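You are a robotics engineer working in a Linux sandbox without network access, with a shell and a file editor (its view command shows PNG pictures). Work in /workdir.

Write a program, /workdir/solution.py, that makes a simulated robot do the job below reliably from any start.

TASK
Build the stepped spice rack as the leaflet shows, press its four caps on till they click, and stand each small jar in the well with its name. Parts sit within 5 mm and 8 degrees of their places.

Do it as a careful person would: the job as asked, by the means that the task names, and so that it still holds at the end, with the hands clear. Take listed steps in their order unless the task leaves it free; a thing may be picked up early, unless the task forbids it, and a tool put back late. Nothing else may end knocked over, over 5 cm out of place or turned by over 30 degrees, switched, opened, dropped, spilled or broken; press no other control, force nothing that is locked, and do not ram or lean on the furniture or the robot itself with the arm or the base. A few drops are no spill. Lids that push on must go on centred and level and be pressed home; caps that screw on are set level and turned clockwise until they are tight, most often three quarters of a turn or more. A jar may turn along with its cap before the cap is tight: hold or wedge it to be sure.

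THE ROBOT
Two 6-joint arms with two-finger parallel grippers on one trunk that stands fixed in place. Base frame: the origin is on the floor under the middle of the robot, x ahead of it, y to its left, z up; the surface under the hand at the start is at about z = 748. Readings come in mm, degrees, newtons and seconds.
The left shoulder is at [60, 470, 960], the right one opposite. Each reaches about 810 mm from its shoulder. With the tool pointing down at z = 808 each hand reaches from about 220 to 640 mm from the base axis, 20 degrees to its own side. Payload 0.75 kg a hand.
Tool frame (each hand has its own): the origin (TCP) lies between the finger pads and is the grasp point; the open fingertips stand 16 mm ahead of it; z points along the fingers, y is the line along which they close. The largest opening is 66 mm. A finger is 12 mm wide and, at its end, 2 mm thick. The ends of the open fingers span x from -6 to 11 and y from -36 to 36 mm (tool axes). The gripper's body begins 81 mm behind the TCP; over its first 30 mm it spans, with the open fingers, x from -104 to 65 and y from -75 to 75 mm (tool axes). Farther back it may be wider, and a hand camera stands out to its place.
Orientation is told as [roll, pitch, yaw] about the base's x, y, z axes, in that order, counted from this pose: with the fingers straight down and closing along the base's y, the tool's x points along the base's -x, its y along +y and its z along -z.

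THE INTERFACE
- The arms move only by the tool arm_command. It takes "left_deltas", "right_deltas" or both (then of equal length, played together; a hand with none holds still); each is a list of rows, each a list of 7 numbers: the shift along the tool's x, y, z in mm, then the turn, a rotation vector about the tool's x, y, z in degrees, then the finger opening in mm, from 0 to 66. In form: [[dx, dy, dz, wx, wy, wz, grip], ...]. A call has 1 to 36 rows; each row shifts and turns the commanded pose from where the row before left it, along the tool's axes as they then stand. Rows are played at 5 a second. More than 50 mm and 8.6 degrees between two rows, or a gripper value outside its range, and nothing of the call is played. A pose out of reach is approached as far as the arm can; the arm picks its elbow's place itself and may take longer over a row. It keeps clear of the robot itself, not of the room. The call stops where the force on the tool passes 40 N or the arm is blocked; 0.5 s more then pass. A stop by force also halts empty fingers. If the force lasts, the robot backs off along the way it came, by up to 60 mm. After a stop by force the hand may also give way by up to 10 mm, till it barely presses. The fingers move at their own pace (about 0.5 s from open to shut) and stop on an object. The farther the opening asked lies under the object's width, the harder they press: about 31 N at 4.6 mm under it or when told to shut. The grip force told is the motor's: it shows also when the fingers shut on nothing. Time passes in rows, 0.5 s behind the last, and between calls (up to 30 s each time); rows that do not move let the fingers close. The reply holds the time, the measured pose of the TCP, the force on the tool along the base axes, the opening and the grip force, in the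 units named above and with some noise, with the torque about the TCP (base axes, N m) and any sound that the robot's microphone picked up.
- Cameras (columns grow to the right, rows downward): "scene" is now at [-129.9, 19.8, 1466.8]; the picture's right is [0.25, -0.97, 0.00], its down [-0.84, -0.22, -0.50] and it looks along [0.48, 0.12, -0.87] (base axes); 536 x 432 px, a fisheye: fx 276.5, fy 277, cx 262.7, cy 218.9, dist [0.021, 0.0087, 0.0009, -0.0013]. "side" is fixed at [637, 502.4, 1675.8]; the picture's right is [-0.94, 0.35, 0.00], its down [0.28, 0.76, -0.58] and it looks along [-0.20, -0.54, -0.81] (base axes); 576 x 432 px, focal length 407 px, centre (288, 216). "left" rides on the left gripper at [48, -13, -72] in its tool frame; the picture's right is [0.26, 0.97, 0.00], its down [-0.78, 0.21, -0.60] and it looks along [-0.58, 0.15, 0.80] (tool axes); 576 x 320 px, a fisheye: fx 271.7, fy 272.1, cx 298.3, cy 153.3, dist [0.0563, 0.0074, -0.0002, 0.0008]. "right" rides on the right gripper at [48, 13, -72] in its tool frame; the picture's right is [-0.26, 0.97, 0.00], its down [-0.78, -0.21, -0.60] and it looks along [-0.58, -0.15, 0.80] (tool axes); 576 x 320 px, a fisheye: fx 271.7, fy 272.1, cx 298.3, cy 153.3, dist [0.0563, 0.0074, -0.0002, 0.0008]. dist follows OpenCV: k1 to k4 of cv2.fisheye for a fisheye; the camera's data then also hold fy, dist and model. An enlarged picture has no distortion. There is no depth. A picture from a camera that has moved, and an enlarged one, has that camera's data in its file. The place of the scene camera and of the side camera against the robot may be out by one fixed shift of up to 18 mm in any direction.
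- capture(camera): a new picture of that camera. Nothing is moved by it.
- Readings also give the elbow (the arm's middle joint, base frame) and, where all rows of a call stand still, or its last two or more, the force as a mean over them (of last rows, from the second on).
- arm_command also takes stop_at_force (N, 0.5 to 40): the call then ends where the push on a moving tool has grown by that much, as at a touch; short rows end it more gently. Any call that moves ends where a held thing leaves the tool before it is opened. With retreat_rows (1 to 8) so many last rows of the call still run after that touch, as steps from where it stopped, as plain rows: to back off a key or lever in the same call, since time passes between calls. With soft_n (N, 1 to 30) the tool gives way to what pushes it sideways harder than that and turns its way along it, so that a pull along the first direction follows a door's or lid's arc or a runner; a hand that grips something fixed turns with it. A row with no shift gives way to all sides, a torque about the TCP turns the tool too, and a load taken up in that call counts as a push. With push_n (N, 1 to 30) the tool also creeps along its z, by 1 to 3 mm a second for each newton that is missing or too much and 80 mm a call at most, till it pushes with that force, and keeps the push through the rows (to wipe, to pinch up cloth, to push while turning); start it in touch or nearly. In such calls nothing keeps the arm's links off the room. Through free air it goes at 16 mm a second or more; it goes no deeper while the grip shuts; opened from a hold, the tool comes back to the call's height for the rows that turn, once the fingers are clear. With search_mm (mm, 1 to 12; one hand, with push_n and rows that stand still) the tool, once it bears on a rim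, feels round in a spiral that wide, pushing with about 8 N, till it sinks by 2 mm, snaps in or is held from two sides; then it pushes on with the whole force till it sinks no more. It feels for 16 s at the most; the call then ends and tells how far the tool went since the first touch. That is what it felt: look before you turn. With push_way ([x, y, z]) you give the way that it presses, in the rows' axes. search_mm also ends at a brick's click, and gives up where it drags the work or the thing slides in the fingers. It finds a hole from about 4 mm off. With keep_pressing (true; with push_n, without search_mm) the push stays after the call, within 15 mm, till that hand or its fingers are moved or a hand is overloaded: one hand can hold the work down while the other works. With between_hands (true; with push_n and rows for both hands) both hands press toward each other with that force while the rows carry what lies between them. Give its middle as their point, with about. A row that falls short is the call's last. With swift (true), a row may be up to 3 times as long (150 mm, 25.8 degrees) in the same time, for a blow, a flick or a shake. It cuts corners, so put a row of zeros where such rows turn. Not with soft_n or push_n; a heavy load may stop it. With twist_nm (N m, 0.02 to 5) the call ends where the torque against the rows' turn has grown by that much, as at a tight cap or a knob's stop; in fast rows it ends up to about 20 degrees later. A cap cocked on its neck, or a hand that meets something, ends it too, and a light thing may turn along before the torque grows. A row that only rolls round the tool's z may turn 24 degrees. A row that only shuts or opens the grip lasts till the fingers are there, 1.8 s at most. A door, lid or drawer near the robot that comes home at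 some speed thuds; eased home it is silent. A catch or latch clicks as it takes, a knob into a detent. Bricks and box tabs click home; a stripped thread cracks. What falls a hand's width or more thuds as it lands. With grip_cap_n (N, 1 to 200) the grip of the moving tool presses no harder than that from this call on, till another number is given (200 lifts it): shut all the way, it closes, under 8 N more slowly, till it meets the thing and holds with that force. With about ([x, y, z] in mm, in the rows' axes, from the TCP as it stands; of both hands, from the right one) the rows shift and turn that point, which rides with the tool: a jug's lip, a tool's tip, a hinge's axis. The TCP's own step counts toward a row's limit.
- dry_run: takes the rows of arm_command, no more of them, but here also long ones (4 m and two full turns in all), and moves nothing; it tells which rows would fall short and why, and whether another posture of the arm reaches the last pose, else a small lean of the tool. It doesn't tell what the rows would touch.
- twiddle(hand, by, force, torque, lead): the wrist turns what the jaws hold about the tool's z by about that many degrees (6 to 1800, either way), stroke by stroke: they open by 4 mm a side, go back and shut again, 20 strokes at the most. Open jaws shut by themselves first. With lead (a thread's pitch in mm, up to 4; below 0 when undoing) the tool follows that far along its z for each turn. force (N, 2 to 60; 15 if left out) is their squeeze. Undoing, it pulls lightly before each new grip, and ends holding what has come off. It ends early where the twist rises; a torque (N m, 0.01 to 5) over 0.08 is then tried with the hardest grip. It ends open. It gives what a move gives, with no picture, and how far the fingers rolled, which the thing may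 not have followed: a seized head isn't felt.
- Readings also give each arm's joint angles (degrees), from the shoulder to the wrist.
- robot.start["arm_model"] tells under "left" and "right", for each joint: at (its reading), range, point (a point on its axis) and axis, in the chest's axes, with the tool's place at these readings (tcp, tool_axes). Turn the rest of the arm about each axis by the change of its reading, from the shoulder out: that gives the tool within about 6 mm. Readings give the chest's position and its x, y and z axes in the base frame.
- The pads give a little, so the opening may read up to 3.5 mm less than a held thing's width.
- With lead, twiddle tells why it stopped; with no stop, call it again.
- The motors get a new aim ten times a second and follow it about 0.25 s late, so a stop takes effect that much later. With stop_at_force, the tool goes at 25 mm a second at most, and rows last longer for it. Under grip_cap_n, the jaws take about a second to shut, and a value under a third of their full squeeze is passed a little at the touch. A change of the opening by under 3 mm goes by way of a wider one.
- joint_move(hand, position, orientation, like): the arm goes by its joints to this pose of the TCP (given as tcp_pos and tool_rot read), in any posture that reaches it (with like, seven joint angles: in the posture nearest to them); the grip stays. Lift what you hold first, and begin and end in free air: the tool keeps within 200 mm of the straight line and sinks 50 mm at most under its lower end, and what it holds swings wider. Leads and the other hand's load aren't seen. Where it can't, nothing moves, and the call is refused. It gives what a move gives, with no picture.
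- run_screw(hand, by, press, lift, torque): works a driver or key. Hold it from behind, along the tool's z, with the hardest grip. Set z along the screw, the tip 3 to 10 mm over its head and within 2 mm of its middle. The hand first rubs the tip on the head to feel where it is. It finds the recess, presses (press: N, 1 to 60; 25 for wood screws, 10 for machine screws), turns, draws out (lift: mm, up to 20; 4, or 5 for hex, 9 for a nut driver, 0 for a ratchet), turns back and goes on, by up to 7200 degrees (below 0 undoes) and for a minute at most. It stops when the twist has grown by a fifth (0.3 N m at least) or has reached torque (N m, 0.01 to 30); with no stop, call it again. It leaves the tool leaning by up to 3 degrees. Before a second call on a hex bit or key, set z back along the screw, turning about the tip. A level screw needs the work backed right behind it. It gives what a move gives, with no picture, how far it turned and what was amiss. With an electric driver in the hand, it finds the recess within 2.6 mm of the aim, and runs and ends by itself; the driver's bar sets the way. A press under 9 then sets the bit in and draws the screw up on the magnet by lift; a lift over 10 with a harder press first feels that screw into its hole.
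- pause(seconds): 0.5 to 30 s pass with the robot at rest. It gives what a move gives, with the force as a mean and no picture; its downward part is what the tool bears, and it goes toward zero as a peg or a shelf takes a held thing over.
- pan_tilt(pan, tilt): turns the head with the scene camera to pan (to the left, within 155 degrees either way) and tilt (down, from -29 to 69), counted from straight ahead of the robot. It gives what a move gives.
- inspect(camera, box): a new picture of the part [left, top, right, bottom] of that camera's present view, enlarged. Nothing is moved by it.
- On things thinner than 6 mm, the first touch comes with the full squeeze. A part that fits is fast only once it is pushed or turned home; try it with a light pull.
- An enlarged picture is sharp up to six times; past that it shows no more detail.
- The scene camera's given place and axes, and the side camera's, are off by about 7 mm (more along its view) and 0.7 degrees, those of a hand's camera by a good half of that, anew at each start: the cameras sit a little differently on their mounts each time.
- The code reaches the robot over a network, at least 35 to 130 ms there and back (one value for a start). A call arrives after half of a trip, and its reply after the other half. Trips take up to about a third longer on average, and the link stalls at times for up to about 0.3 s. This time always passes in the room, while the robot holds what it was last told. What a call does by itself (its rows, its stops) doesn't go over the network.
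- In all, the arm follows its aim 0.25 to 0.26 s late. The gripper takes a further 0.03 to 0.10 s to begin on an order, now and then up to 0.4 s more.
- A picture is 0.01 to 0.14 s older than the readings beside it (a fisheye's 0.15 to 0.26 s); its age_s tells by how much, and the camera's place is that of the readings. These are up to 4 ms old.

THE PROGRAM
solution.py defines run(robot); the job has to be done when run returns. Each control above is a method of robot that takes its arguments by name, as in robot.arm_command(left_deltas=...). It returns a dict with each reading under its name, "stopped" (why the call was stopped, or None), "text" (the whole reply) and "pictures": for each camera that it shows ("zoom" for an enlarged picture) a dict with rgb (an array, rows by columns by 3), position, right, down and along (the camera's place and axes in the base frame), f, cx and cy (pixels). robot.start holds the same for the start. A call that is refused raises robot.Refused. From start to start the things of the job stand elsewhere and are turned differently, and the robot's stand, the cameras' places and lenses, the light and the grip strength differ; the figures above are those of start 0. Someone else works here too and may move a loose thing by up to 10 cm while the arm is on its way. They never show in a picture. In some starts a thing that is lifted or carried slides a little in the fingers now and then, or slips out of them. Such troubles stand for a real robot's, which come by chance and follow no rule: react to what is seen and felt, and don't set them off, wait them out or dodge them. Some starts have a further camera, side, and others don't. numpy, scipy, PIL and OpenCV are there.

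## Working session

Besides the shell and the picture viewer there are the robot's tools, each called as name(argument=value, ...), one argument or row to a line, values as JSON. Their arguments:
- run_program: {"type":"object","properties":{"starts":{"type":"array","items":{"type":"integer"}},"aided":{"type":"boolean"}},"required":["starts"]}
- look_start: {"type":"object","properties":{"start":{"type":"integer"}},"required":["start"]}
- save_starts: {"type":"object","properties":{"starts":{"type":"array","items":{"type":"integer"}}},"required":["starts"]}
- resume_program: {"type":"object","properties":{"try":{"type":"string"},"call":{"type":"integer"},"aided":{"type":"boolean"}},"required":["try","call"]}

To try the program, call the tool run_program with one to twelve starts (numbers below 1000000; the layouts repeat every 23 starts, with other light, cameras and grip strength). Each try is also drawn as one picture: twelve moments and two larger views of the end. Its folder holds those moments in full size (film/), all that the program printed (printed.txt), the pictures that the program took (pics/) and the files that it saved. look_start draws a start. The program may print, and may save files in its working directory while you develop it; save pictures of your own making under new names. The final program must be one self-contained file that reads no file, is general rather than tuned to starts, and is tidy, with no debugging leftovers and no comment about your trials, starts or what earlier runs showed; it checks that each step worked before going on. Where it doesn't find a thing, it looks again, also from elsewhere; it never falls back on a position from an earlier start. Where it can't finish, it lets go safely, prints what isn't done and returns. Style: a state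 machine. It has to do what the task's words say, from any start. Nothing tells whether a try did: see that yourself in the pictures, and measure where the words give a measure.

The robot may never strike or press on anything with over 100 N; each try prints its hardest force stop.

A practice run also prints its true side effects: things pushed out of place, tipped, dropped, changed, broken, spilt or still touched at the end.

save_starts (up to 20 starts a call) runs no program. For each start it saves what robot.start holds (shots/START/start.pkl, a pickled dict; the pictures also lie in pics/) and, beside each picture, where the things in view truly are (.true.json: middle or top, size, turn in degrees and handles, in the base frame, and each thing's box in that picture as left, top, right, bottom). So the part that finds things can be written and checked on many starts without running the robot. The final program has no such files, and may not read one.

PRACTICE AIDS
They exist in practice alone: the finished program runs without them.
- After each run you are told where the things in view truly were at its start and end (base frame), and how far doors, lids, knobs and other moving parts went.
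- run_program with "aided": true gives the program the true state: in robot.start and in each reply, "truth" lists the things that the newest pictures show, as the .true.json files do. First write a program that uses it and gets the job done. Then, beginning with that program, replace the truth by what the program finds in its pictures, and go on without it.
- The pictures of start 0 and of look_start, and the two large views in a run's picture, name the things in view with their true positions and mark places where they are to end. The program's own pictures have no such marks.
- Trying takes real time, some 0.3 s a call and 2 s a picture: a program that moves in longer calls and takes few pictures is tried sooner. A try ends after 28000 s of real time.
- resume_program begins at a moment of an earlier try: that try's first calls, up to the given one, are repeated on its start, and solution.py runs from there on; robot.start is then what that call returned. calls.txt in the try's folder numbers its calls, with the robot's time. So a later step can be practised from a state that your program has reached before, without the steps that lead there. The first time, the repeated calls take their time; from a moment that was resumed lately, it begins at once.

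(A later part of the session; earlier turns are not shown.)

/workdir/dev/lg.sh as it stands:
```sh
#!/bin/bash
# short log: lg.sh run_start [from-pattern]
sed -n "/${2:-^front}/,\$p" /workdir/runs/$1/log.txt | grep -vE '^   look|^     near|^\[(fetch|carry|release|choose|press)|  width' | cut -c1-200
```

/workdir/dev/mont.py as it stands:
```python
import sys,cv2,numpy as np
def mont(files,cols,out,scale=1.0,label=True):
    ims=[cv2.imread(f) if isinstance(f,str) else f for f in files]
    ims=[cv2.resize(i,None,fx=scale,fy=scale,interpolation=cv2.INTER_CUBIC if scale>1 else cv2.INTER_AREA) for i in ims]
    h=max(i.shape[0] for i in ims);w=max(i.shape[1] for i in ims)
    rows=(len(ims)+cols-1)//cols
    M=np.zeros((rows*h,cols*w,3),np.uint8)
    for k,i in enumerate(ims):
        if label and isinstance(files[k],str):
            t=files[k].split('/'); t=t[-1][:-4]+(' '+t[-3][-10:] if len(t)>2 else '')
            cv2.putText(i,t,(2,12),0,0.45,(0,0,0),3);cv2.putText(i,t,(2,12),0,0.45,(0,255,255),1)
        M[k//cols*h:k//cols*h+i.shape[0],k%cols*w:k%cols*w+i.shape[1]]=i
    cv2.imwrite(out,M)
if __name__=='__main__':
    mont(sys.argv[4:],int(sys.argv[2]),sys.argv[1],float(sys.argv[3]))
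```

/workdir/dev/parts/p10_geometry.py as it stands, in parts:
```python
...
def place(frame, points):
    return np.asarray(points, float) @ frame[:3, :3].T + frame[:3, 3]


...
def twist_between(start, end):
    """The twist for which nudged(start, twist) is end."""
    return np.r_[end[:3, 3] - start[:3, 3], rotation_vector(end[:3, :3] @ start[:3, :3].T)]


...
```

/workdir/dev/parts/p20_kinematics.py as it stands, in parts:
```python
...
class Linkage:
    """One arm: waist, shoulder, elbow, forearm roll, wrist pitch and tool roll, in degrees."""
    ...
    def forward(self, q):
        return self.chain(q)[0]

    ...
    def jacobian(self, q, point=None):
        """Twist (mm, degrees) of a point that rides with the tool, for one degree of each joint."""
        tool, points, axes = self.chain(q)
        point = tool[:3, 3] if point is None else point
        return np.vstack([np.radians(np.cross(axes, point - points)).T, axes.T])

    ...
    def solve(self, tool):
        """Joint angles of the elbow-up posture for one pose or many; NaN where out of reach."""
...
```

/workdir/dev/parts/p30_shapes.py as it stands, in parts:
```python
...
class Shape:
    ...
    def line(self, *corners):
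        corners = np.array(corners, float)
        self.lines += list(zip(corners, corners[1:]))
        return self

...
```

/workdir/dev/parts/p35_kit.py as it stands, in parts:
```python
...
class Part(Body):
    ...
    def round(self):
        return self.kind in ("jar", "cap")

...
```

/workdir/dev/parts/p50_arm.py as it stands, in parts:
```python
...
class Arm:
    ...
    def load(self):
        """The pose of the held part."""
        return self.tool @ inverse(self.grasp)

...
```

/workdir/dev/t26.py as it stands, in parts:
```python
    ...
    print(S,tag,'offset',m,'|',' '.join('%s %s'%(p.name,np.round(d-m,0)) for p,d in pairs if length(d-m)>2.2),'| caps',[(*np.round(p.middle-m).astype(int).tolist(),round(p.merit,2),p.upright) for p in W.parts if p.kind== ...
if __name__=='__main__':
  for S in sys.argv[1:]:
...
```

View /workdir/v/a.jpg

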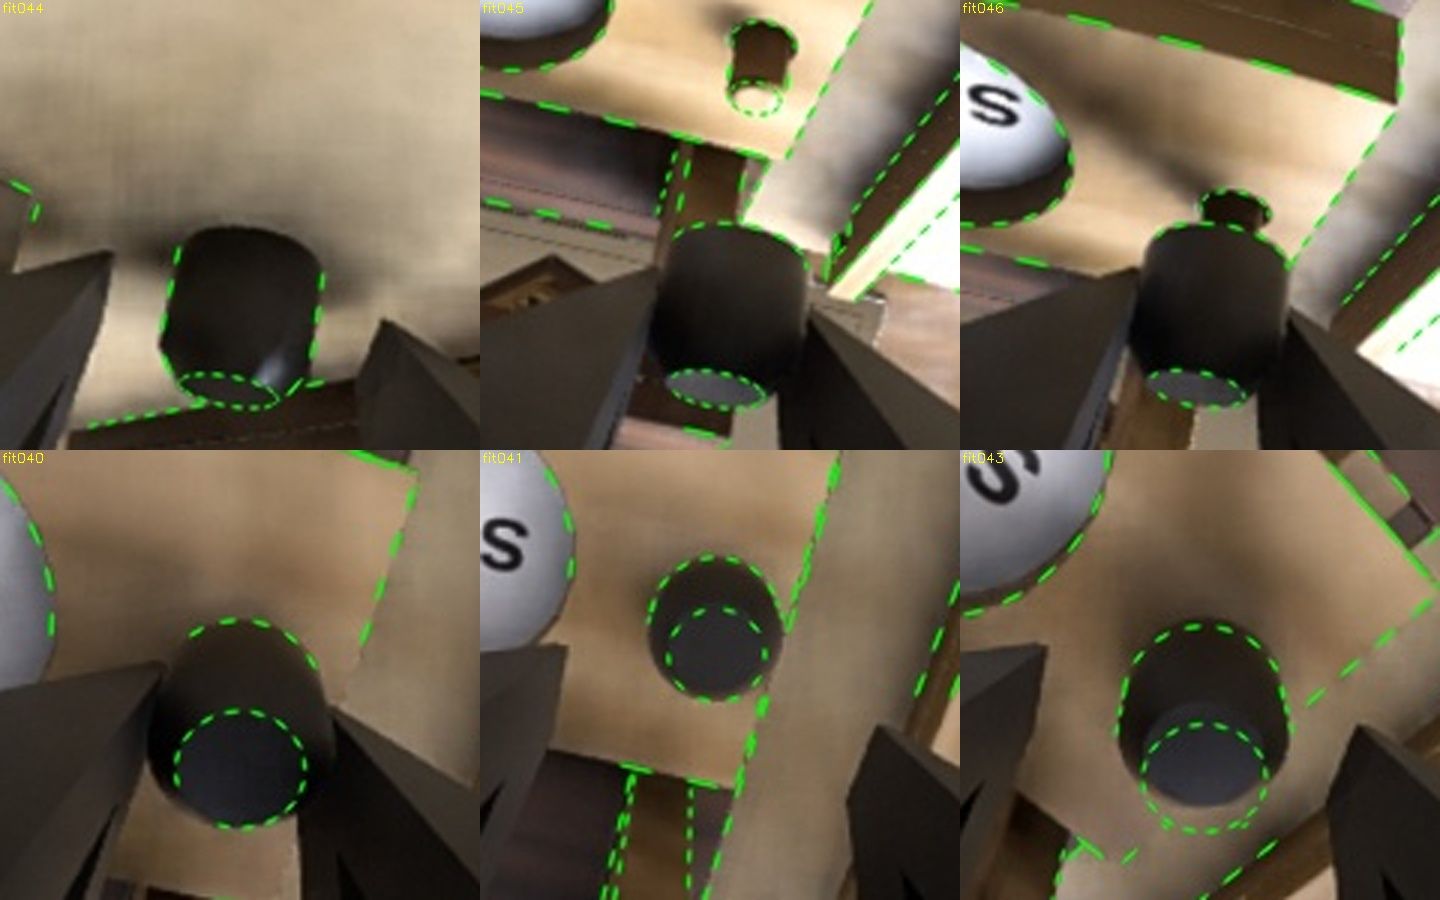

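```bash
cd /workdir/dev
cat > t32.py <<'E'
from viz import *
import glob
R=[(s,r) for s in (4,6,18,0,22) for r in pickle.load(open('/workdir/runs/024_start%d/records.pkl'%s,'rb'))]
print(collections.Counter((r[0],r[1]) for s,r in R))
import matplotlib; matplotlib.use('Agg'); import matplotlib.pyplot as plt
E
python3 t32.py; sed -n 1,30p plot.py
```

```text
Counter({('follow', 'travel'): 304, ('follow', 'column'): 248, ('follow', 'slide'): 145, ('swing', 'go'): 127, ('swing', 'survey'): 10})
import cv2,numpy as np
COL=[(255,0,0),(0,0,255),(0,150,0),(200,0,200),(0,160,220),(0,0,0),(160,160,0),(120,120,120)]
def plot(series,w=400,h=260,title='',dots=True):
    im=np.full((h,w,3),255,np.uint8)
    xs=np.concatenate([s[0] for s in series]);ys=np.concatenate([s[1] for s in series])
    x0,x1,y0,y1=xs.min(),xs.max()+1e-9,ys.min(),ys.max()+1e-9
    f=lambda x,y:np.c_[40+(np.array(x)-x0)/(x1-x0)*(w-50),h-20-(np.array(y)-y0)/(y1-y0)*(h-40)].round().astype(np.int32)
    for v in np.linspace(y0,y1,5):
        p=f([x0,x1],[v,v]); cv2.line(im,tuple(p[0]),tuple(p[1]),(225,225,225)); cv2.putText(im,'%.2f'%v,(0,p[0,1]+4),0,.35,(0,0,0))
    for v in np.linspace(x0,x1,5): cv2.putText(im,'%.1f'%v,(f([v],[y0])[0,0]-14,h-4),0,.35,(0,0,0))
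    for k,(x,y) in enumerate(series):
        p=f(x,y); cv2.polylines(im,[p],False,COL[k%8],1,cv2.LINE_AA)
        if dots:
            for a in p: cv2.circle(im,tuple(a),2,COL[k%8],-1)
    cv2.putText(im,title,(45,12),0,.45,(0,0,0)); return imTraceback (most recent call last):
  File "/workdir/dev/t32.py", line 5, in <module>
    import matplotlib; matplotlib.use('Agg'); import matplotlib.pyplot as plt
    ^^^^^^^^^^^^^^^^^
ModuleNotFoundError: No module named 'matplotlib'
```

```bash
cd /workdir/dev; cat > t32.py <<'E'
from viz import *
import sys
runs=sys.argv[1:]
R=[(s,r) for s in runs for r in pickle.load(open('/workdir/runs/%s/records.pkl'%s,'rb'))]
def scat(series,title,xr,yr,w=420,h=300):
    from plot import COL
    im=np.full((h,w,3),255,np.uint8)
    f=lambda x,y:np.c_[35+(np.clip(x,*xr)-xr[0])/(xr[1]-xr[0])*(w-45),h-18-(np.clip(y,*yr)-yr[0])/(yr[1]-yr[0])*(h-30)].round().astype(int)
    for v in np.linspace(*yr,5):
        p=f(np.array(xr),np.array([v,v])); cv2.line(im,tuple(p[0]),tuple(p[1]),(215,215,215)); cv2.putText(im,'%.1f'%v,(0,p[0,1]+4),0,.35,(0,0,0))
    for v in np.linspace(*xr,5):
        p=f(np.array([v,v]),np.array(yr)); cv2.line(im,tuple(p[0]),tuple(p[1]),(215,215,215)); cv2.putText(im,'%.1f'%v,(p[0,0]-12,h-4),0,.35,(0,0,0))
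    for k,(x,y) in enumerate(series):
        for a in f(x,y): cv2.circle(im,tuple(a),2,COL[k%8],-1)
    cv2.putText(im,title,(45,12),0,.45,(0,0,0)); return im
if __name__=='__main__':
  ims=[]
  for j in range(6):
    ser=[]
    for kind in('go','travel','column'):
        rr=[r for s,r in R if r[1]==kind]
        way=np.array([r[4][j]-r[3][j] for r in rr]); res=np.array([r[5][j]-r[6][j]-r[7][j] for r in rr])
        ser.append((np.sign(way)*np.sqrt(np.abs(way)),res))
    ims.append(scat(ser,'joint %d cmd-q-gravlead vs sqrt way; blue go, red travel, green column'%j,(-2,2),(-1,1)))
  mont(ims,3,'../v/a.png')
E
python3 t32.py 024_start{4,6,18,0,22}
```

```text
(no output)
```

View /workdir/v/a.png

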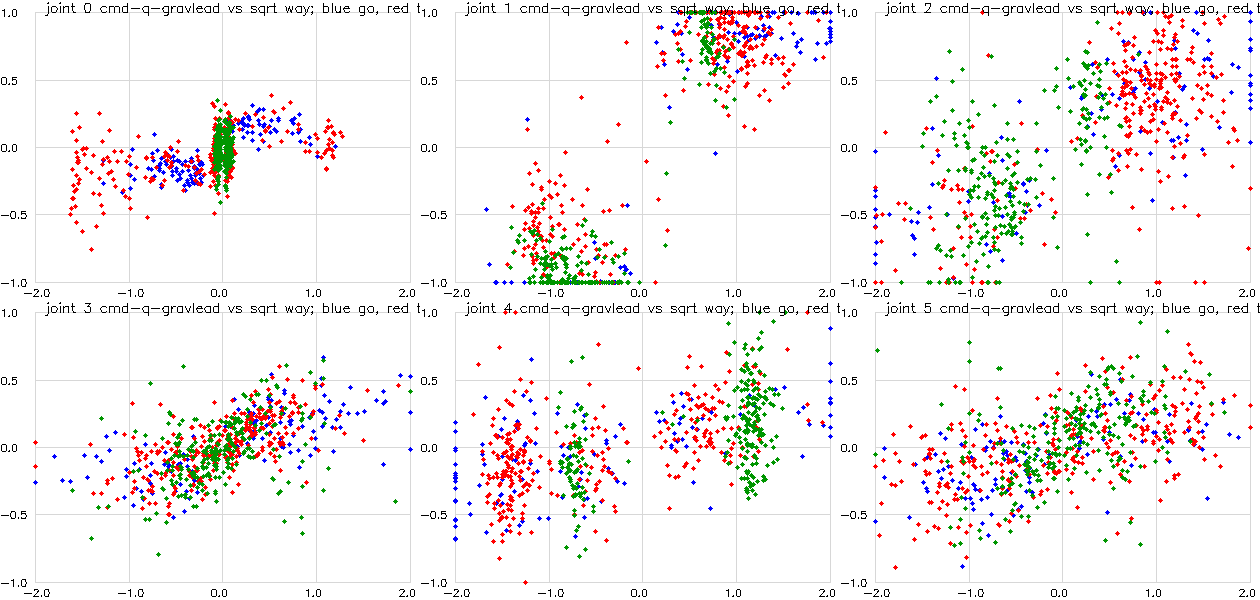

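```bash
cd /workdir/dev; cat > t33.py <<'E'
from t32 import *
LK={h:Linkage((60,470*s,960),h=='left') for h,s in(('left',1),('right',-1))}
for kind in('go','travel','column'):
    rr=[(s,r) for s,r in R if r[1]==kind]
    E=np.array([twist_between(LK[r[2]].forward(r[4]),LK[r[2]].forward(r[6])) for s,r in rr])
    ok=np.linalg.norm(E[:,:3],axis=1)<6
    print(kind,len(rr),ok.sum(),'mean',E[ok].mean(0),'sd',E[ok].std(0))
    A=[];y=[]
    for (s,r),e,o in zip(rr,E,ok):
        if not o: continue
        J=LK[r[2]].jacobian(r[4])*np.array([1,1,1,2,2,2])[:,None]
        way=r[4]-r[3]; sg=np.sign(way); w=r[8]; small=np.exp(-np.abs(way)/0.3)
        A.append(np.hstack([J*sg,J*sg*np.abs(w),J*w,J*sg*small,J])); y.append(e*[1,1,1,2,2,2])
    A=np.vstack(A);y=np.concatenate(y)
    x=np.linalg.solve(A.T@A+3*np.eye(A.shape[1]),A.T@y)
    print(x.reshape(-1,6)); print(' after',((y-A@x).reshape(-1,6)/[1,1,1,2,2,2]).std(0))
    if kind=='go':
        big=np.array([np.abs(r[4]-r[3]).max()>1.5 for s,r in rr])
        print('big',E[ok&big].mean(0),E[ok&big].std(0),(ok&big).sum(),'small',E[ok&~big].mean(0),E[ok&~big].std(0),(ok&~big).sum())
        for st in runs:
            m=np.array([s==st for s,r in rr])&ok; print(st,m.sum(),E[m].mean(0),E[m].std(0))
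E
python3 t33.py 024_start{4,6,18,0,22}
```

```text
go 127 120 mean [ 0.13 -0.04 -0.23 -0.   -0.01  0.01] sd [0.72 0.69 1.9  0.16 0.19 0.14]
[[ 0.07 -1.07 -1.3  -0.01 -0.13 -0.02]
 [ 0.    0.11  0.31 -0.1   0.45 -0.  ]
 [ 0.    0.04  0.08  0.23 -0.71 -0.  ]
 [-0.09  0.21  0.24  0.11  0.23  0.1 ]
 [-0.02 -0.22 -0.32  0.05  0.09 -0.05]]
 after [0.5  0.53 1.38 0.14 0.15 0.14]
big [ 0.15  0.06 -0.17  0.   -0.02  0.03] [0.68 0.7  1.7  0.15 0.19 0.15] 83 small [ 0.08 -0.27 -0.36 -0.01 -0.01 -0.02] [0.81 0.62 2.26 0.16 0.21 0.12] 37
024_start4 14 [ 0.66 -0.43  2.38 -0.12 -0.24  0.08] [1.23 0.96 3.03 0.14 0.26 0.12]
024_start6 8 [-0.13  0.52 -0.73 -0.07  0.03  0.03] [0.51 0.59 0.65 0.16 0.15 0.1 ]
024_start18 23 [ 0.03  0.08 -0.36  0.02  0.    0.01] [0.55 0.66 0.94 0.11 0.17 0.14]
024_start0 30 [ 0.11 -0.01 -0.47  0.01 -0.01  0.02] [0.67 0.59 1.12 0.13 0.15 0.14]
024_start22 45 [ 0.07 -0.11 -0.72  0.03  0.03 -0.01] [0.56 0.6  1.7  0.17 0.17 0.15]
travel 304 298 mean [-0.21  0.02 -0.18  0.02  0.02  0.03] sd [1.21 1.33 1.36 0.15 0.16 0.2 ]
[[ 0.07 -0.2  -0.24 -0.05 -0.09 -0.05]
 [ 0.    0.02  0.04  0.17  0.13 -0.01]
 [ 0.    0.01 -0.06  0.21  0.06 -0.01]
 [-0.04  0.08  0.21  0.14  0.25  0.11]
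 [ 0.04 -0.05  0.24 -0.01 -0.03 -0.01]]
 after [1.13 1.22 1.26 0.15 0.15 0.19]
column 248 246 mean [-0.09  0.01 -1.05  0.03  0.08 -0.02] sd [0.77 0.79 1.42 0.17 0.18 0.16]
[[ 0.07 -0.15 -0.15  0.08 -0.11  0.  ]
 [ 0.    0.01  0.01 -0.07  0.12  0.01]
 [ 0.    0.   -0.    0.05 -0.11  0.02]
 [-0.07  0.11  0.17 -0.11  0.01 -0.06]
 [-0.02  0.06 -0.    0.02  0.02 -0.04]]
 after [0.75 0.74 1.13 0.15 0.17 0.16]
```

```bash
cd /workdir; for s in 4 6 18 0; do echo "=== $s"; dev/lg.sh 024_start$s | awk '/STEP left cap/{exit} 1' | grep -E "STEP|IN\?|STAYS|lose|recover|BUMP|missing|room" | cut -c1-110 | head -24; done; dev/lg.sh 024_start22 | awk '/STEP cinnamon/{f=1} f' | grep -E "STEP|IN\?|STAYS|lose|recover|BUMP|TEXT" | cut -c1-110; grep -A8 "STEP right cap of the light" runs/024_start22/log.txt | head -7 | cut -c1-200
```

```text
=== 4
missing {}
STEP left side cost 5.0 [('left', 483.0, 232.0)] grasp [20.  0. 58.] tilt 0
  IN? True [[-0.2, -0.1, 5.1], [-0.2, -0.0, 5.6]]
  STAYS [[-0.3, -0.1, 0.9], [-0.3, 0.2, 0.3]]
STEP right side cost 9.3 [('right', 482.0, -58.0)] grasp [-0.  0. 73.] tilt 10
  IN? True [[-1.1, -0.6, 1.9], [-1.1, 0.4, 4.2]]
  STAYS [[-0.4, 0.1, -0.2], [-0.4, 0.1, -0.0]]
STEP light shelf cost 5.1 [('left', 439.0, 87.0)] grasp [ 0. -4. 19.] tilt 0
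  IN? True [[-0.8, 0.5, 16.6], [-0.6, 0.8, 17.4]]
  STAYS [[-0.5, 0.2, 0.5], [0.5, 0.3, 0.2]]
STEP dark shelf cost 5.7 [('left', 503.0, 87.0)] grasp [ 0. 44. 19.] tilt 0
  IN? True [[-0.7, 0.6, 18.1], [-0.8, 0.9, 15.4]]
  STAYS [[0.3, -0.1, -0.0], [-0.6, 0.2, 0.4]]
=== 6
missing {}
STEP left side cost 5.0 [('left', 504.0, 239.0)] grasp [20.  0. 58.] tilt 0
  IN? True [[4.5, -0.2, 12.5], [4.7, -0.2, 4.3]]
  IN? True [[0.3, 0.2, 3.5], [0.3, 0.1, 4.0]]
  STAYS [[0.8, -1.0, 0.0], [0.8, 0.4, 0.1]]
STEP right side cost 10.0 [('right', 504.0, -51.0)] grasp [-0.  0. 73.] tilt 10
  IN? True [[-2.0, -0.6, 3.2], [-1.8, 0.7, 9.3]]
  IN? True [[-0.3, 0.0, 6.4], [-0.3, 0.3, 5.6]]
  STAYS [[0.8, 0.3, 0.8], [0.8, 0.3, -0.3]]
STEP light shelf cost 5.1 [('left', 461.0, 94.0)] grasp [ 0. -2. 21.] tilt 10
  IN? True [[0.6, -0.0, 18.6], [1.6, 0.3, 14.5]]
  STAYS [[0.3, -0.4, 0.8], [1.2, -0.2, 0.2]]
STEP dark shelf cost 5.7 [('left', 524.0, 93.0)] grasp [ 0. 18. 21.] tilt 10
  IN? True [[2.1, -0.3, 24.8], [0.3, 0.3, 4.9]]
  IN? True [[4.2, -3.3, 46.6], [2.4, -1.7, 24.4]]
  IN? True [[5.0, -5.0, 44.9], [5.0, -4.5, 44.5]]
  IN? True [[2.9, -3.5, 41.7], [3.4, -3.1, 37.1]]
[recover call 167 t 465 cpu 228 real 1249]
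=== 18
missing {}
STEP left side cost 5.0 [('left', 528.0, 230.0)] grasp [20.  0. 58.] tilt 0
  IN? True [[-0.1, 0.7, 5.5], [-0.1, 0.5, 3.3]]
  STAYS [[0.1, 1.2, 0.1], [0.1, 1.1, -0.8]]
STEP right side cost 9.9 [('right', 527.0, -60.0)] grasp [-0.  0. 73.] tilt 10
  IN? True [[1.1, -0.1, 7.1], [1.1, 0.3, 5.8]]
  STAYS [[0.2, -0.2, 12.4], [0.2, -0.1, 11.9]]
STEP right side cost 5.5 [('right', 526.0, -60.0)] grasp [11.  0. 59.] tilt 30
  IN? True [[-0.4, 0.6, 4.0], [-0.4, 0.2, 5.8]]
  STAYS [[1.0, -0.1, -0.1], [1.0, -0.1, -1.3]]
STEP light shelf cost 5.0 [('left', 484.0, 85.0)] grasp [ 0. -2. 21.] tilt 10
  IN? True [[0.1, 0.1, 17.4], [0.3, 0.2, 18.0]]
  STAYS [[-0.1, -0.6, -0.4], [0.5, -0.6, 0.0]]
STEP dark shelf cost 5.3 [('left', 547.0, 85.0)] grasp [-0. 21. 21.] tilt 20
  IN? True [[0.2, -0.5, 20.0], [-0.1, -0.1, 13.2]]
  IN? True [[-0.1, -0.5, 19.6], [-0.3, -0.2, 11.4]]
  STAYS [[0.1, -0.9, 0.3], [0.3, -0.8, 0.2]]
=== 0
missing {}
STEP left side cost 5.7 [('left', 532.0, 90.0)] grasp [11.  0. 59.] tilt 30
  IN? True [[-2.3, -0.3, 6.3], [-2.2, 0.4, 11.7]]
  IN? True [[0.6, -0.4, 3.8], [0.6, 1.1, 3.9]]
  STAYS [[-0.2, 0.9, 1.2], [-0.2, 1.0, 0.4]]
STEP right side cost 5.0 [('right', 537.0, -201.0)] grasp [17.  0. 59.] tilt 10
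  IN? True [[-0.7, 0.2, 0.5], [-0.7, 0.6, 4.2]]
  STAYS [[1.6, -0.3, 0.9], [1.6, -0.7, -1.4]]
STEP light shelf cost 9.6 [('left', 492.0, -56.0)] grasp [-0. 81. 21.] tilt 20
  IN? True [[-0.1, 0.6, 15.8], [0.1, 0.7, 14.6]]
  STAYS [[0.1, -0.6, -0.1], [-0.5, -0.2, -0.0]]
STEP dark shelf cost 25.5 [('left', 494.0, 279.0), ('left', 555.0, -55.0)] grasp [ 0. -4. 19.] tilt 40
STEP dark shelf cost 20.6 [('left', 555.0, -55.0)] grasp [-0. 87. 22.] tilt 40
  IN? True [[-1.2, 0.6, 15.2], [-0.3, 0.7, 13.6]]
  STAYS [[-1.1, -0.4, 0.3], [-0.4, -0.3, 0.2]]
STEP cinnamon jar cost 11.9 [('right', 347.0, 11.0), ('left', 554.0, 120.0)] grasp [ 3.  0. 73.] tilt 20
STEP cinnamon jar cost 5.2 [('left', 554.0, 120.0)] grasp [ 1.  0. 73.] tilt 20
  IN? True [[-0.1, -0.0, 3.0]]
  STAYS [[1.5, 2.4, 1.2]]
STEP pepper jar cost 6.2 [('right', 490.0, -84.0)] grasp [-3.  0. 73.] tilt 40
  IN? True [[1.4, -0.1, 0.4]]
  STAYS [[0.4, 0.5, -0.1]]
STEP turmeric jar cost 5.4 [('right', 490.0, -31.0)] grasp [-1.  0. 73.] tilt 30
  IN? True [[1.8, 1.6, 0.5]]
  STAYS [[1.2, 0.9, -0.2]]
STEP dill jar cost 7.2 [('right', 490.0, 19.0)] grasp [-3.  0. 73.] tilt 40
  IN? True [[-0.2, 1.1, 0.3]]
  STAYS [[-0.8, -0.3, -0.6]]
STEP paprika jar cost 10.6 [('right', 491.0, 70.0)] grasp [-5.  0. 72.] tilt 50
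  IN? True [[3.2, 3.2, 4.8]]
  IN? True [[2.6, 2.4, 2.0]]
  IN? True [[1.1, 1.3, 2.7]]
  STAYS [[-1.0, -0.0, 0.1]]
STEP salt jar cost 5.2 [('left', 491.0, 118.0)] grasp [ 1.  0. 73.] tilt 20
  IN? True [[0.2, -1.6, 1.6]]
  STAYS [[0.4, 0.1, -0.3]]
STEP right cap of the light shelf cost 5.5 [('right', 489.0, -125.0)] grasp [ 2.  0. 23.] tilt 10
[fetch call 172 t 401 cpu 199 real 1008]
   look 47 sup 0.70 21 | cap 0.67 16 w0.59 (0.7 1.1 -1.5 0 0 0) | cam (0 0.7 1.6 0.1 0 0)
[lose call 175 t 411 cpu 199 real 1022]
[search call 175 t 411 cpu 199 real 1022]
[choose call 188 t 419 cpu 210 real 1056]
STEP right cap of the light shelf cost 5.5 [('right', 489.0, -125.0)] grasp [ 2.  0. 23.] tilt 10
```

```bash
cd /workdir; grep -A40 "STEP rail" runs/024_start18/log.txt | grep -E "look|IN" | cut -c1-260
```

```text
   look 75 sup 0.88 481 | rail 0.85 107 w0.77 (-0.2 -0.1 -0.4 0 -0.2 0.2) | cam (0.2 -0.2 0.4 0.2 0.1 0.3)
   look 76 sup 0.94 88 | rail 0.92 65 w0.88 (0 0.8 -0.3 0 0 -0.3) | cam (-1.9 0.9 1.0 -0.1 0.3 0)
   look 77 sup 0.91 749 | rail 0.95 80 w0.82 (-0.8 1.3 -0.5 1.0 -0.3 -0.1) | plinth 0.92 565 w0.87 (-1.0 0.5 0 0 0 0) | side 0.80 24 w0.81 (0 -0.1 0 -0.1 0 0) | side 0.87 26 w0.82 (-0.4 -0.1 0 0.1 0 0) | cam (0.9 0.7 -0.2 0 -0.4 -0.1)
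   look 78 sup 0.92 784 | rail 0.93 80 w0.82 (0 0 0.2 -1.7 0.6 0.2) | plinth 0.93 593 w0.90 (0.4 0.1 0 0 0 -0.1) | side 1.00 22 w1.00 (-0.2 -0.1 0 0 0 0) | side 0.86 25 w0.73 (-0.4 -0.1 0 0 0 0) | cam (0.4 0 -1.1 -0.2 0 -0.1)
  IN? True [[0.3, -0.3, -0.5], [1.4, 0.0, 11.3]]
   look 79 sup 0.93 769 | rail 0.91 81 w0.73 (-0.2 0.3 1.1 0.3 -1.5 0.2) | plinth 0.93 571 w0.89 (-0.2 0 0 0 0 0) | side 0.86 25 w0.81 (0 0 0 0.1 0 0) | side 0.82 27 w0.79 (-0.4 0 0 0.1 0 0) | cam (-0.3 -0.1 0.1 0 0.1 0)
   look 80 sup 0.90 739 | rail 0.93 78 w0.54 (0 -0.2 -0.3 0.3 0.3 -0.1) | plinth 0.91 550 w0.85 (0.4 -0.6 0 0 0 -0.1) | side 0.88 23 w0.87 (-0.4 0.1 0 0.5 0 0) | side 0.86 25 w0.73 (-0.2 0.2 0 0.6 0 -0.1) | cam (0.4 0.1 -0.2 0 0 0)
  IN? True [[2.5, -0.6, 9.6], [2.0, -0.3, 12.0]]
   look 81 sup 0.92 763 | rail 0.94 83 w0.81 (0 0.5 0.5 0.1 -0.9 0.1) | plinth 0.92 564 w0.86 (0.1 0.5 0 0 0 0) | side 0.80 24 w0.78 (-0.1 -0.1 0 0.1 0 0) | side 0.81 25 w0.74 (-0.5 -0.1 0 0.1 0 0) | cam (-0.4 -0.2 0.3 0 0 0)
   look 82 sup 0.90 751 | rail 0.91 78 w0.61 (-0.2 0 1.5 -0.2 -1.2 0.7) | plinth 0.91 564 w0.85 (0.2 -0.2 0 0 0 -0.1) | side 0.89 24 w0.85 (-0.4 0.1 0 0.4 0 0) | side 0.83 25 w0.81 (-0.4 0 0 0.3 0 -0.1) | cam (-0.1 -0.5 -1.0 -0.1 0 0)
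  IN? True [[-0.0, -2.3, 12.2], [5.8, -2.1, 21.5]]
   look 83 sup 0.91 751 | rail 0.90 80 w0.62 (0 0.7 0.3 0 -0.3 0) | plinth 0.93 562 w0.89 (0 0.2 0 0 0 0) | side 0.90 27 w0.84 (0 -0.1 0 0 0 0.1) | side 0.87 26 w0.82 (-0.3 -0.1 0 0.2 0 0) | cam (-0.1 -0.5 -0.4 0 0.1 0)
   look 84 sup 0.90 744 | rail 0.99 82 w0.95 (-0.1 -0.2 0.1 1.0 -0.7 -0.4) | plinth 0.89 553 w0.83 (0.3 -0.8 0 0 0 0) | side 0.81 21 w0.73 (-0.2 0.2 0 0.6 0 0) | side 0.83 24 w0.73 (-0.3 0.2 0 0.7 0 -0.1) | cam (0 0.5 -0.1 0 0 0)
  IN? True [[2.9, -0.7, 11.9], [2.8, -0.3, 11.8]]
```

```bash
cd /workdir; python3 dev/mont.py v/a.jpg 1 1.25 runs/024_start18/fit0{78,84}.jpg
```

```text
(no output)
```

View /workdir/v/a.jpg

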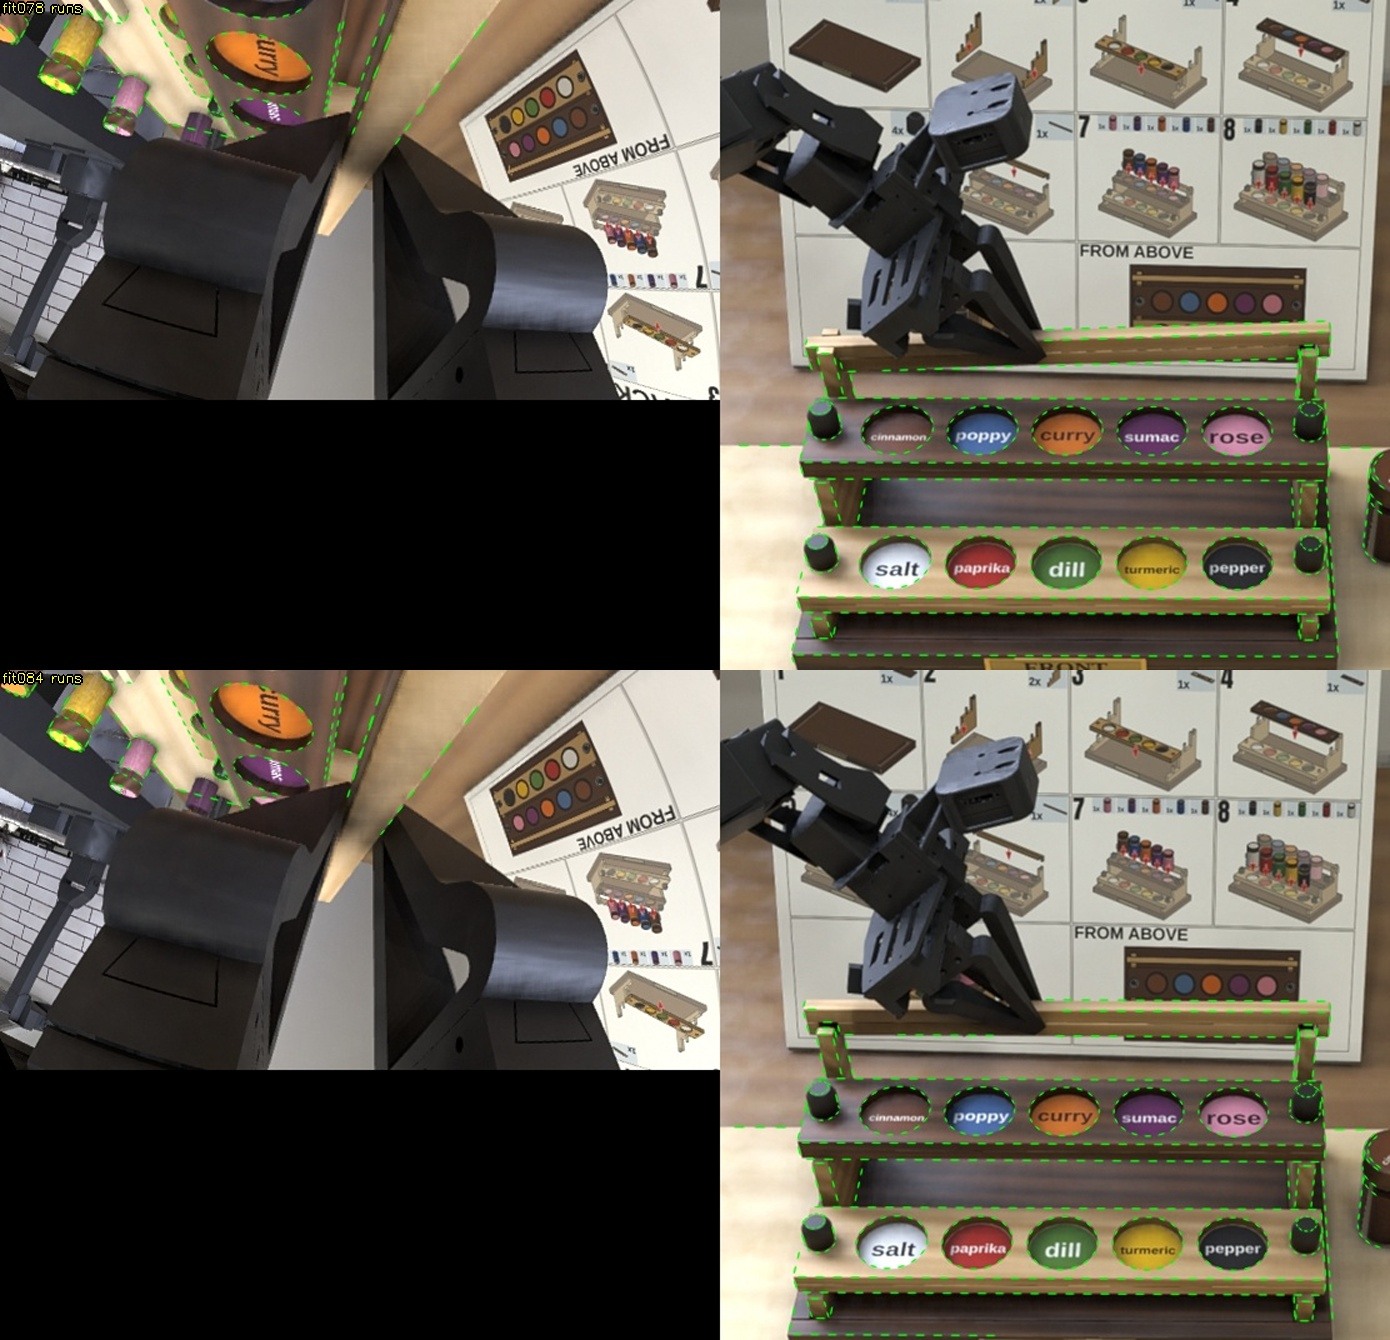

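```bash
cd /workdir; grep -A22 "STEP right side cost 9.9" runs/024_start18/log.txt | grep -E "look|IN|STAYS|sunk|felt|before" | cut -c1-220; python3 dev/mont.py v/a.jpg 2 1 runs/024_start22/fit047.jpg; grep -n "tone" dev/parts/*.py | cut -c1-170
```

```text
   look 21 sup 0.84 492 | side 0.85 153 w0.81 (-0.2 -0.1 0.2 0 0 -0.2) | cam (0.1 -1.6 0.7 0.2 -0.1 -0.2)
   look 22 sup 0.82 252 | side 0.84 91 w0.67 (0.1 0 0.3 0 0 -0.3) | cam (0.2 0.2 -0.1 0 0.1 -0.1)
  before closing [-2.89 -0.82  2.35  0.23  0.03 -0.12]
   look 23 sup 0.81 457 | side 0.79 78 w0.62 (0 0.1 -2.8 1.1 1.2 -0.3) | plinth 0.96 114 w0.91 (-0.3 0.4 0 0 0 0) | cam (1.1 1.0 0.7 -0.1 0 0.3)
  felt [[-0.1, 0.6, 7.6], [-0.1, 0.8, 6.5]]
   look 24 sup 0.80 355 | side 0.76 54 w0.70 (2.3 0.5 -1.8 -0.3 1.9 -0.2) | plinth 0.94 103 w0.84 (-0.7 -0.4 0 0 0 -0.1) | cam (-0.1 -0.3 -0.5 -0.1 0.1 0)
  IN? True [[1.1, -0.1, 7.1], [1.1, 0.3, 5.8]]
  sunk [[0.1, -0.6, -1.3], [0.1, -0.2, -1.3]]
   look 25 sup 0.78 485 | side 0.71 126 w0.32 (-0.1 -0.3 0.1 0 -0.2 -0.1) | plinth 0.91 111 w0.82 (0.1 -0.2 0 0 0 -0.1) | cam (0.4 0 0.4 0 0 0)
  STAYS [[0.2, -0.2, 12.4], [0.2, -0.1, 11.9]]
dev/parts/p40_fitting.py:20:        self.tone = cv2.GaussianBlur(np.log(self.rgb.astype(np.float32) + 24.0), (0, 0), 0.7)
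dev/parts/p40_fitting.py:163:                profile = view.sample(view.tone, grid).mean(axis=1)
dev/parts/p55_plan.py:19:            tone, better = view.sample(view.tone, pixels), inset > best
dev/parts/p55_plan.py:21:                slopes[axis][better] = cv2.Scharr(tone, -1, axis, 1 - axis, scale=1 / 32)[better]
```

View /workdir/v/a.jpg

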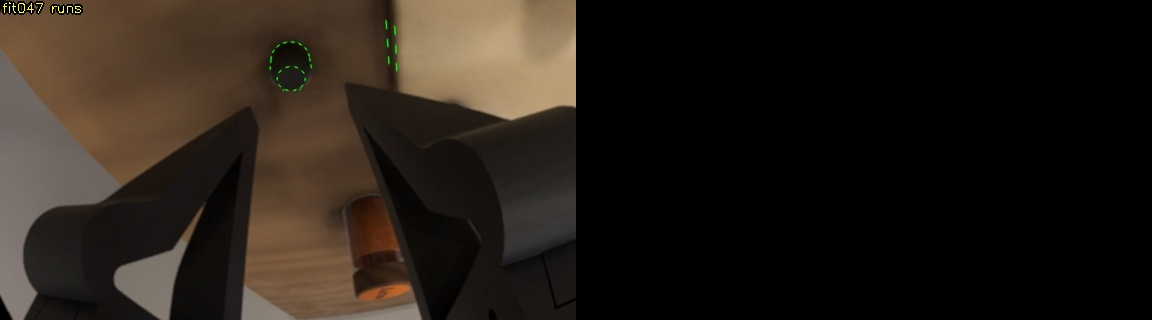

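```bash
cd /workdir; grep -A8 "STEP right side cost 5.5" runs/024_start18/log.txt | grep -E "look|IN|STAYS|sunk|felt|before" | cut -c1-220; python3 dev/mont.py v/a.jpg 1 1.2 runs/024_start18/fit02{4,5}.jpg
```

```text
   look 26 sup 0.79 486 | side 0.64 84 w0.43 (0.4 -0.3 -1.3 -0.1 0 0) | cam (-0.4 -0.2 0 0 -0.1 0)
   look 27 sup 0.78 214 | side 0.65 68 w0.48 (-0.5 0.2 -0.3 0 0 -0.1) | cam (0 0 -0.5 0.1 0 0)
  before closing [-0.48 -0.54 -0.66 -0.32  0.12 -0.4 ]
```

View /workdir/v/a.jpg

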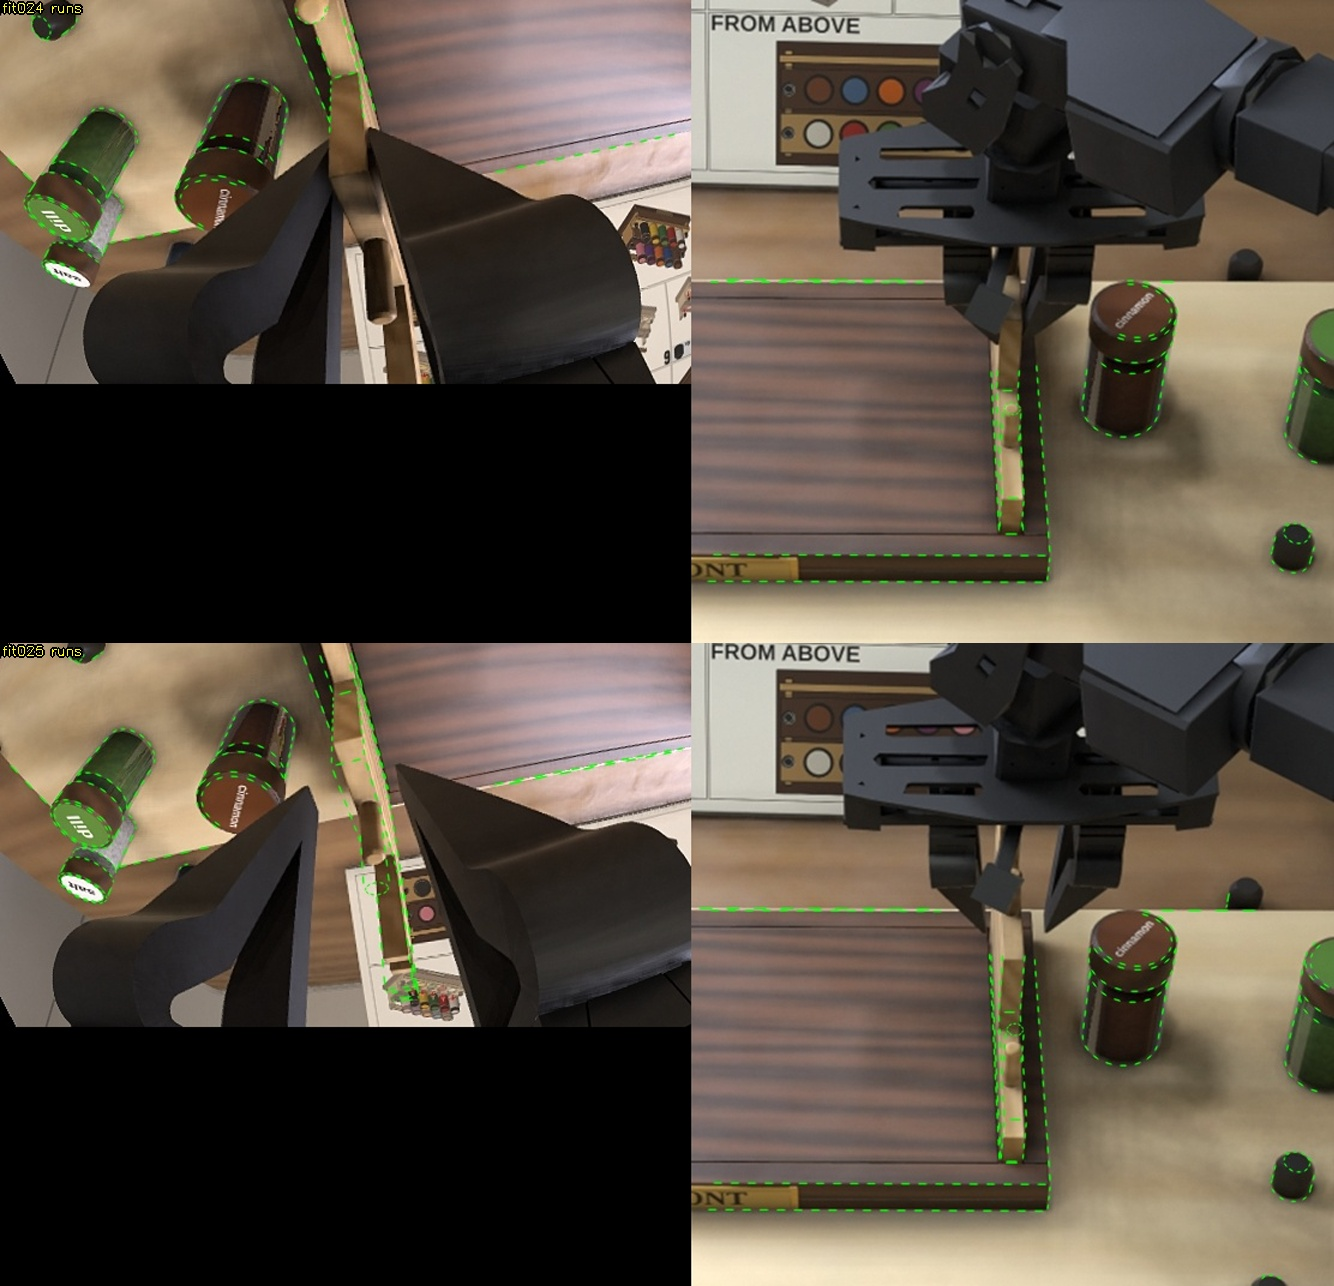

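```bash
cd /workdir/dev; cat t24.py; cat data.py; cat par.sh; cat sub.py
```

```text
from data import *
import sys,time
R=FakeRobot(); arms=[Arm(R,h) for h in HANDS]
def jobs():
    J=[('side',(0,y,8)) for y in (145,-145)]+[('light shelf',(-42.4,0,38)),('dark shelf',(21,0,86))]
    J+=[('cap',(x,y,z+22)) for x,z in (LOW_PEG,HIGH_PEG) for y in (145,-145)]+[('rail',(63.5,0,113))]
    for n,(x,z) in (('dark shelf',HIGH_PEG),('light shelf',LOW_PEG)):
        J+=[(j,(x,(2-i)*51,z+14)) for i,j in list(enumerate(WELLS[n]))[::-1]]
    return J
for arg in sys.argv[1:]:
    s,*d=map(int,arg.split(',')); P=layout(s); pl=[p for p in P if p.kind=='plinth'][0]; out=[]; t0=time.time()
    if d: pl.frame=shifted(pl.frame,(*d,0))
    for name,at in jobs():
        G=pl.frame@pose(at); C=[p for p in P if p.name==name and not p.mounted]
        if not C: P.append(Part('cap',G)); P[-1].mounted=True; continue
        rs=[(Planner(arms,p,[o for o in P if o is not p]).route(G),p) for p in sorted(C,key=lambda p:length(p.position-G[:3,3]))[:2]]
        ok=[(r,p) for r,p in rs if r]
        if ok:
            r,p=min(ok,key=lambda e:e[0][0].cost); out.append('%s %s%.0f'%(name[:4],''.join(t.arm.hand[0] for t in r),r[0].cost-5*len(r)))
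        else:
            p=rs[0][1]; pp=Planner(arms,p,[o for o in P if o is not p]); a=min(pp.rate(a,p.frame).min() for a in arms); b=min(pp.rate(a,G).min() for a in arms)
            out.append('%s FAIL(%.0f,%.0f)'%(name[:4],a,b))
        p.frame=G; p.mounted=True
    print(arg,'(%d,%d)'%tuple(pl.position[:2]),'%.0fs'%(time.time()-t0),', '.join(out),flush=True)
from viz import *
import json,glob
def tiles(s):
    wide,V,arms=pickle.load(open('/workdir/data/tiles%d.pkl'%s,'rb'))
    for v in V+[wide]: v.tone=cv2.GaussianBlur(np.log(v.rgb.astype(np.float32)+24.0),(0,0),0.7)
    return wide,V
def true(s):
    T={}
    for f in sorted(glob.glob(f'/workdir/shots/{s%23}/pics/*.true.json')):
        for t in json.load(open(f))['things']: T[(t['name'],tuple(t['centre']))]=t
    return list(T.values())
KINDS=('plinth','side','shelf','rail','jar')
def true_parts(s):
    P=[]
    for t in true(s):
        n=t['name'];x,y,z=t['centre']
        k=[k for k in KINDS if k in n][0]
        p=Part(k,flat_pose(x,y,z-35 if k=='jar' else 760,t['yaw']+90),n); p.t=t; P.append(p)
    return P
def fixed(s):
    import os
    wide,V=tiles(s); f='/workdir/data/corr%d.npy'%s
    if not os.path.exists(f):
        P=[p for p in true_parts(s) if not p.t['tilt']]
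        U=Unknown(V,spread(12,.7)); F=Fit(V,P,[U]).run(3000)
        Us=[Unknown(p,p.scatter((.5,.5,0),(0,0,.4))) for p in P]; F=Fit(V,P,[Unknown(V,spread(2,.2))]+Us).run(0)
        print(s,F.support(),twist_between(V[0].told,V[0].frame))
        np.save(f,V[0].frame@inverse(V[0].told))
    C=np.load(f)
    for v in V+[wide]: v.frame=C@v.told
    return wide,V
def mosaic(V,origin,ex,ey,rx,ry,res):
    xs=np.arange(rx[0],rx[1],res);ys=np.arange(ry[1],ry[0],-res)
    P=np.array(origin)+xs[None,:,None]*np.array(ex)+ys[:,None,None]*np.array(ey)
    im=np.zeros(P.shape[:2]+(3,),np.uint8); best=np.zeros(im.shape[:2])
    for v in V:
        px=v.project(P); m=np.minimum(px,v.width-1-px).min(-1); k=m>best
        im[k]=v.sample(v.rgb,px)[k]; best[k]=m[k]
    return im[:,:,::-1].copy()
class FakeRobot:
    def __init__(s): s.start=pickle.load(open('/workdir/shots/0/start.pkl','rb'))
def layout(s):
    P=[Part(k,f,n) for k,f,n in pickle.load(open('/workdir/data/layout%d.pkl'%s,'rb'))]
    return P
#!/bin/bash
# par.sh script args... : splits args over two processes
export OMP_NUM_THREADS=1 OPENBLAS_NUM_THREADS=1
s=$1; shift; a=(); b=(); i=0
for x in "$@"; do if (( i%2 )); then b+=($x); else a+=($x); fi; i=$((i+1)); done
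python3 $s "${a[@]}" >/tmp/a.txt 2>&1 &
python3 $s "${b[@]}" >/tmp/b.txt 2>&1
wait; cat /tmp/a.txt /tmp/b.txt
def sub(p,*pairs):
    p='/workdir/dev/parts/'+p; s=open(p).read()
    for a,b in pairs:
        if isinstance(a,tuple):
            i=s.index(a[0]); a=s[i:s.index(a[1],i)] if a[1] else s[i:]
        assert s.count(a)==1,(p,a,s.count(a)); s=s.replace(a,b)
    open(p,'w').write(s)
```

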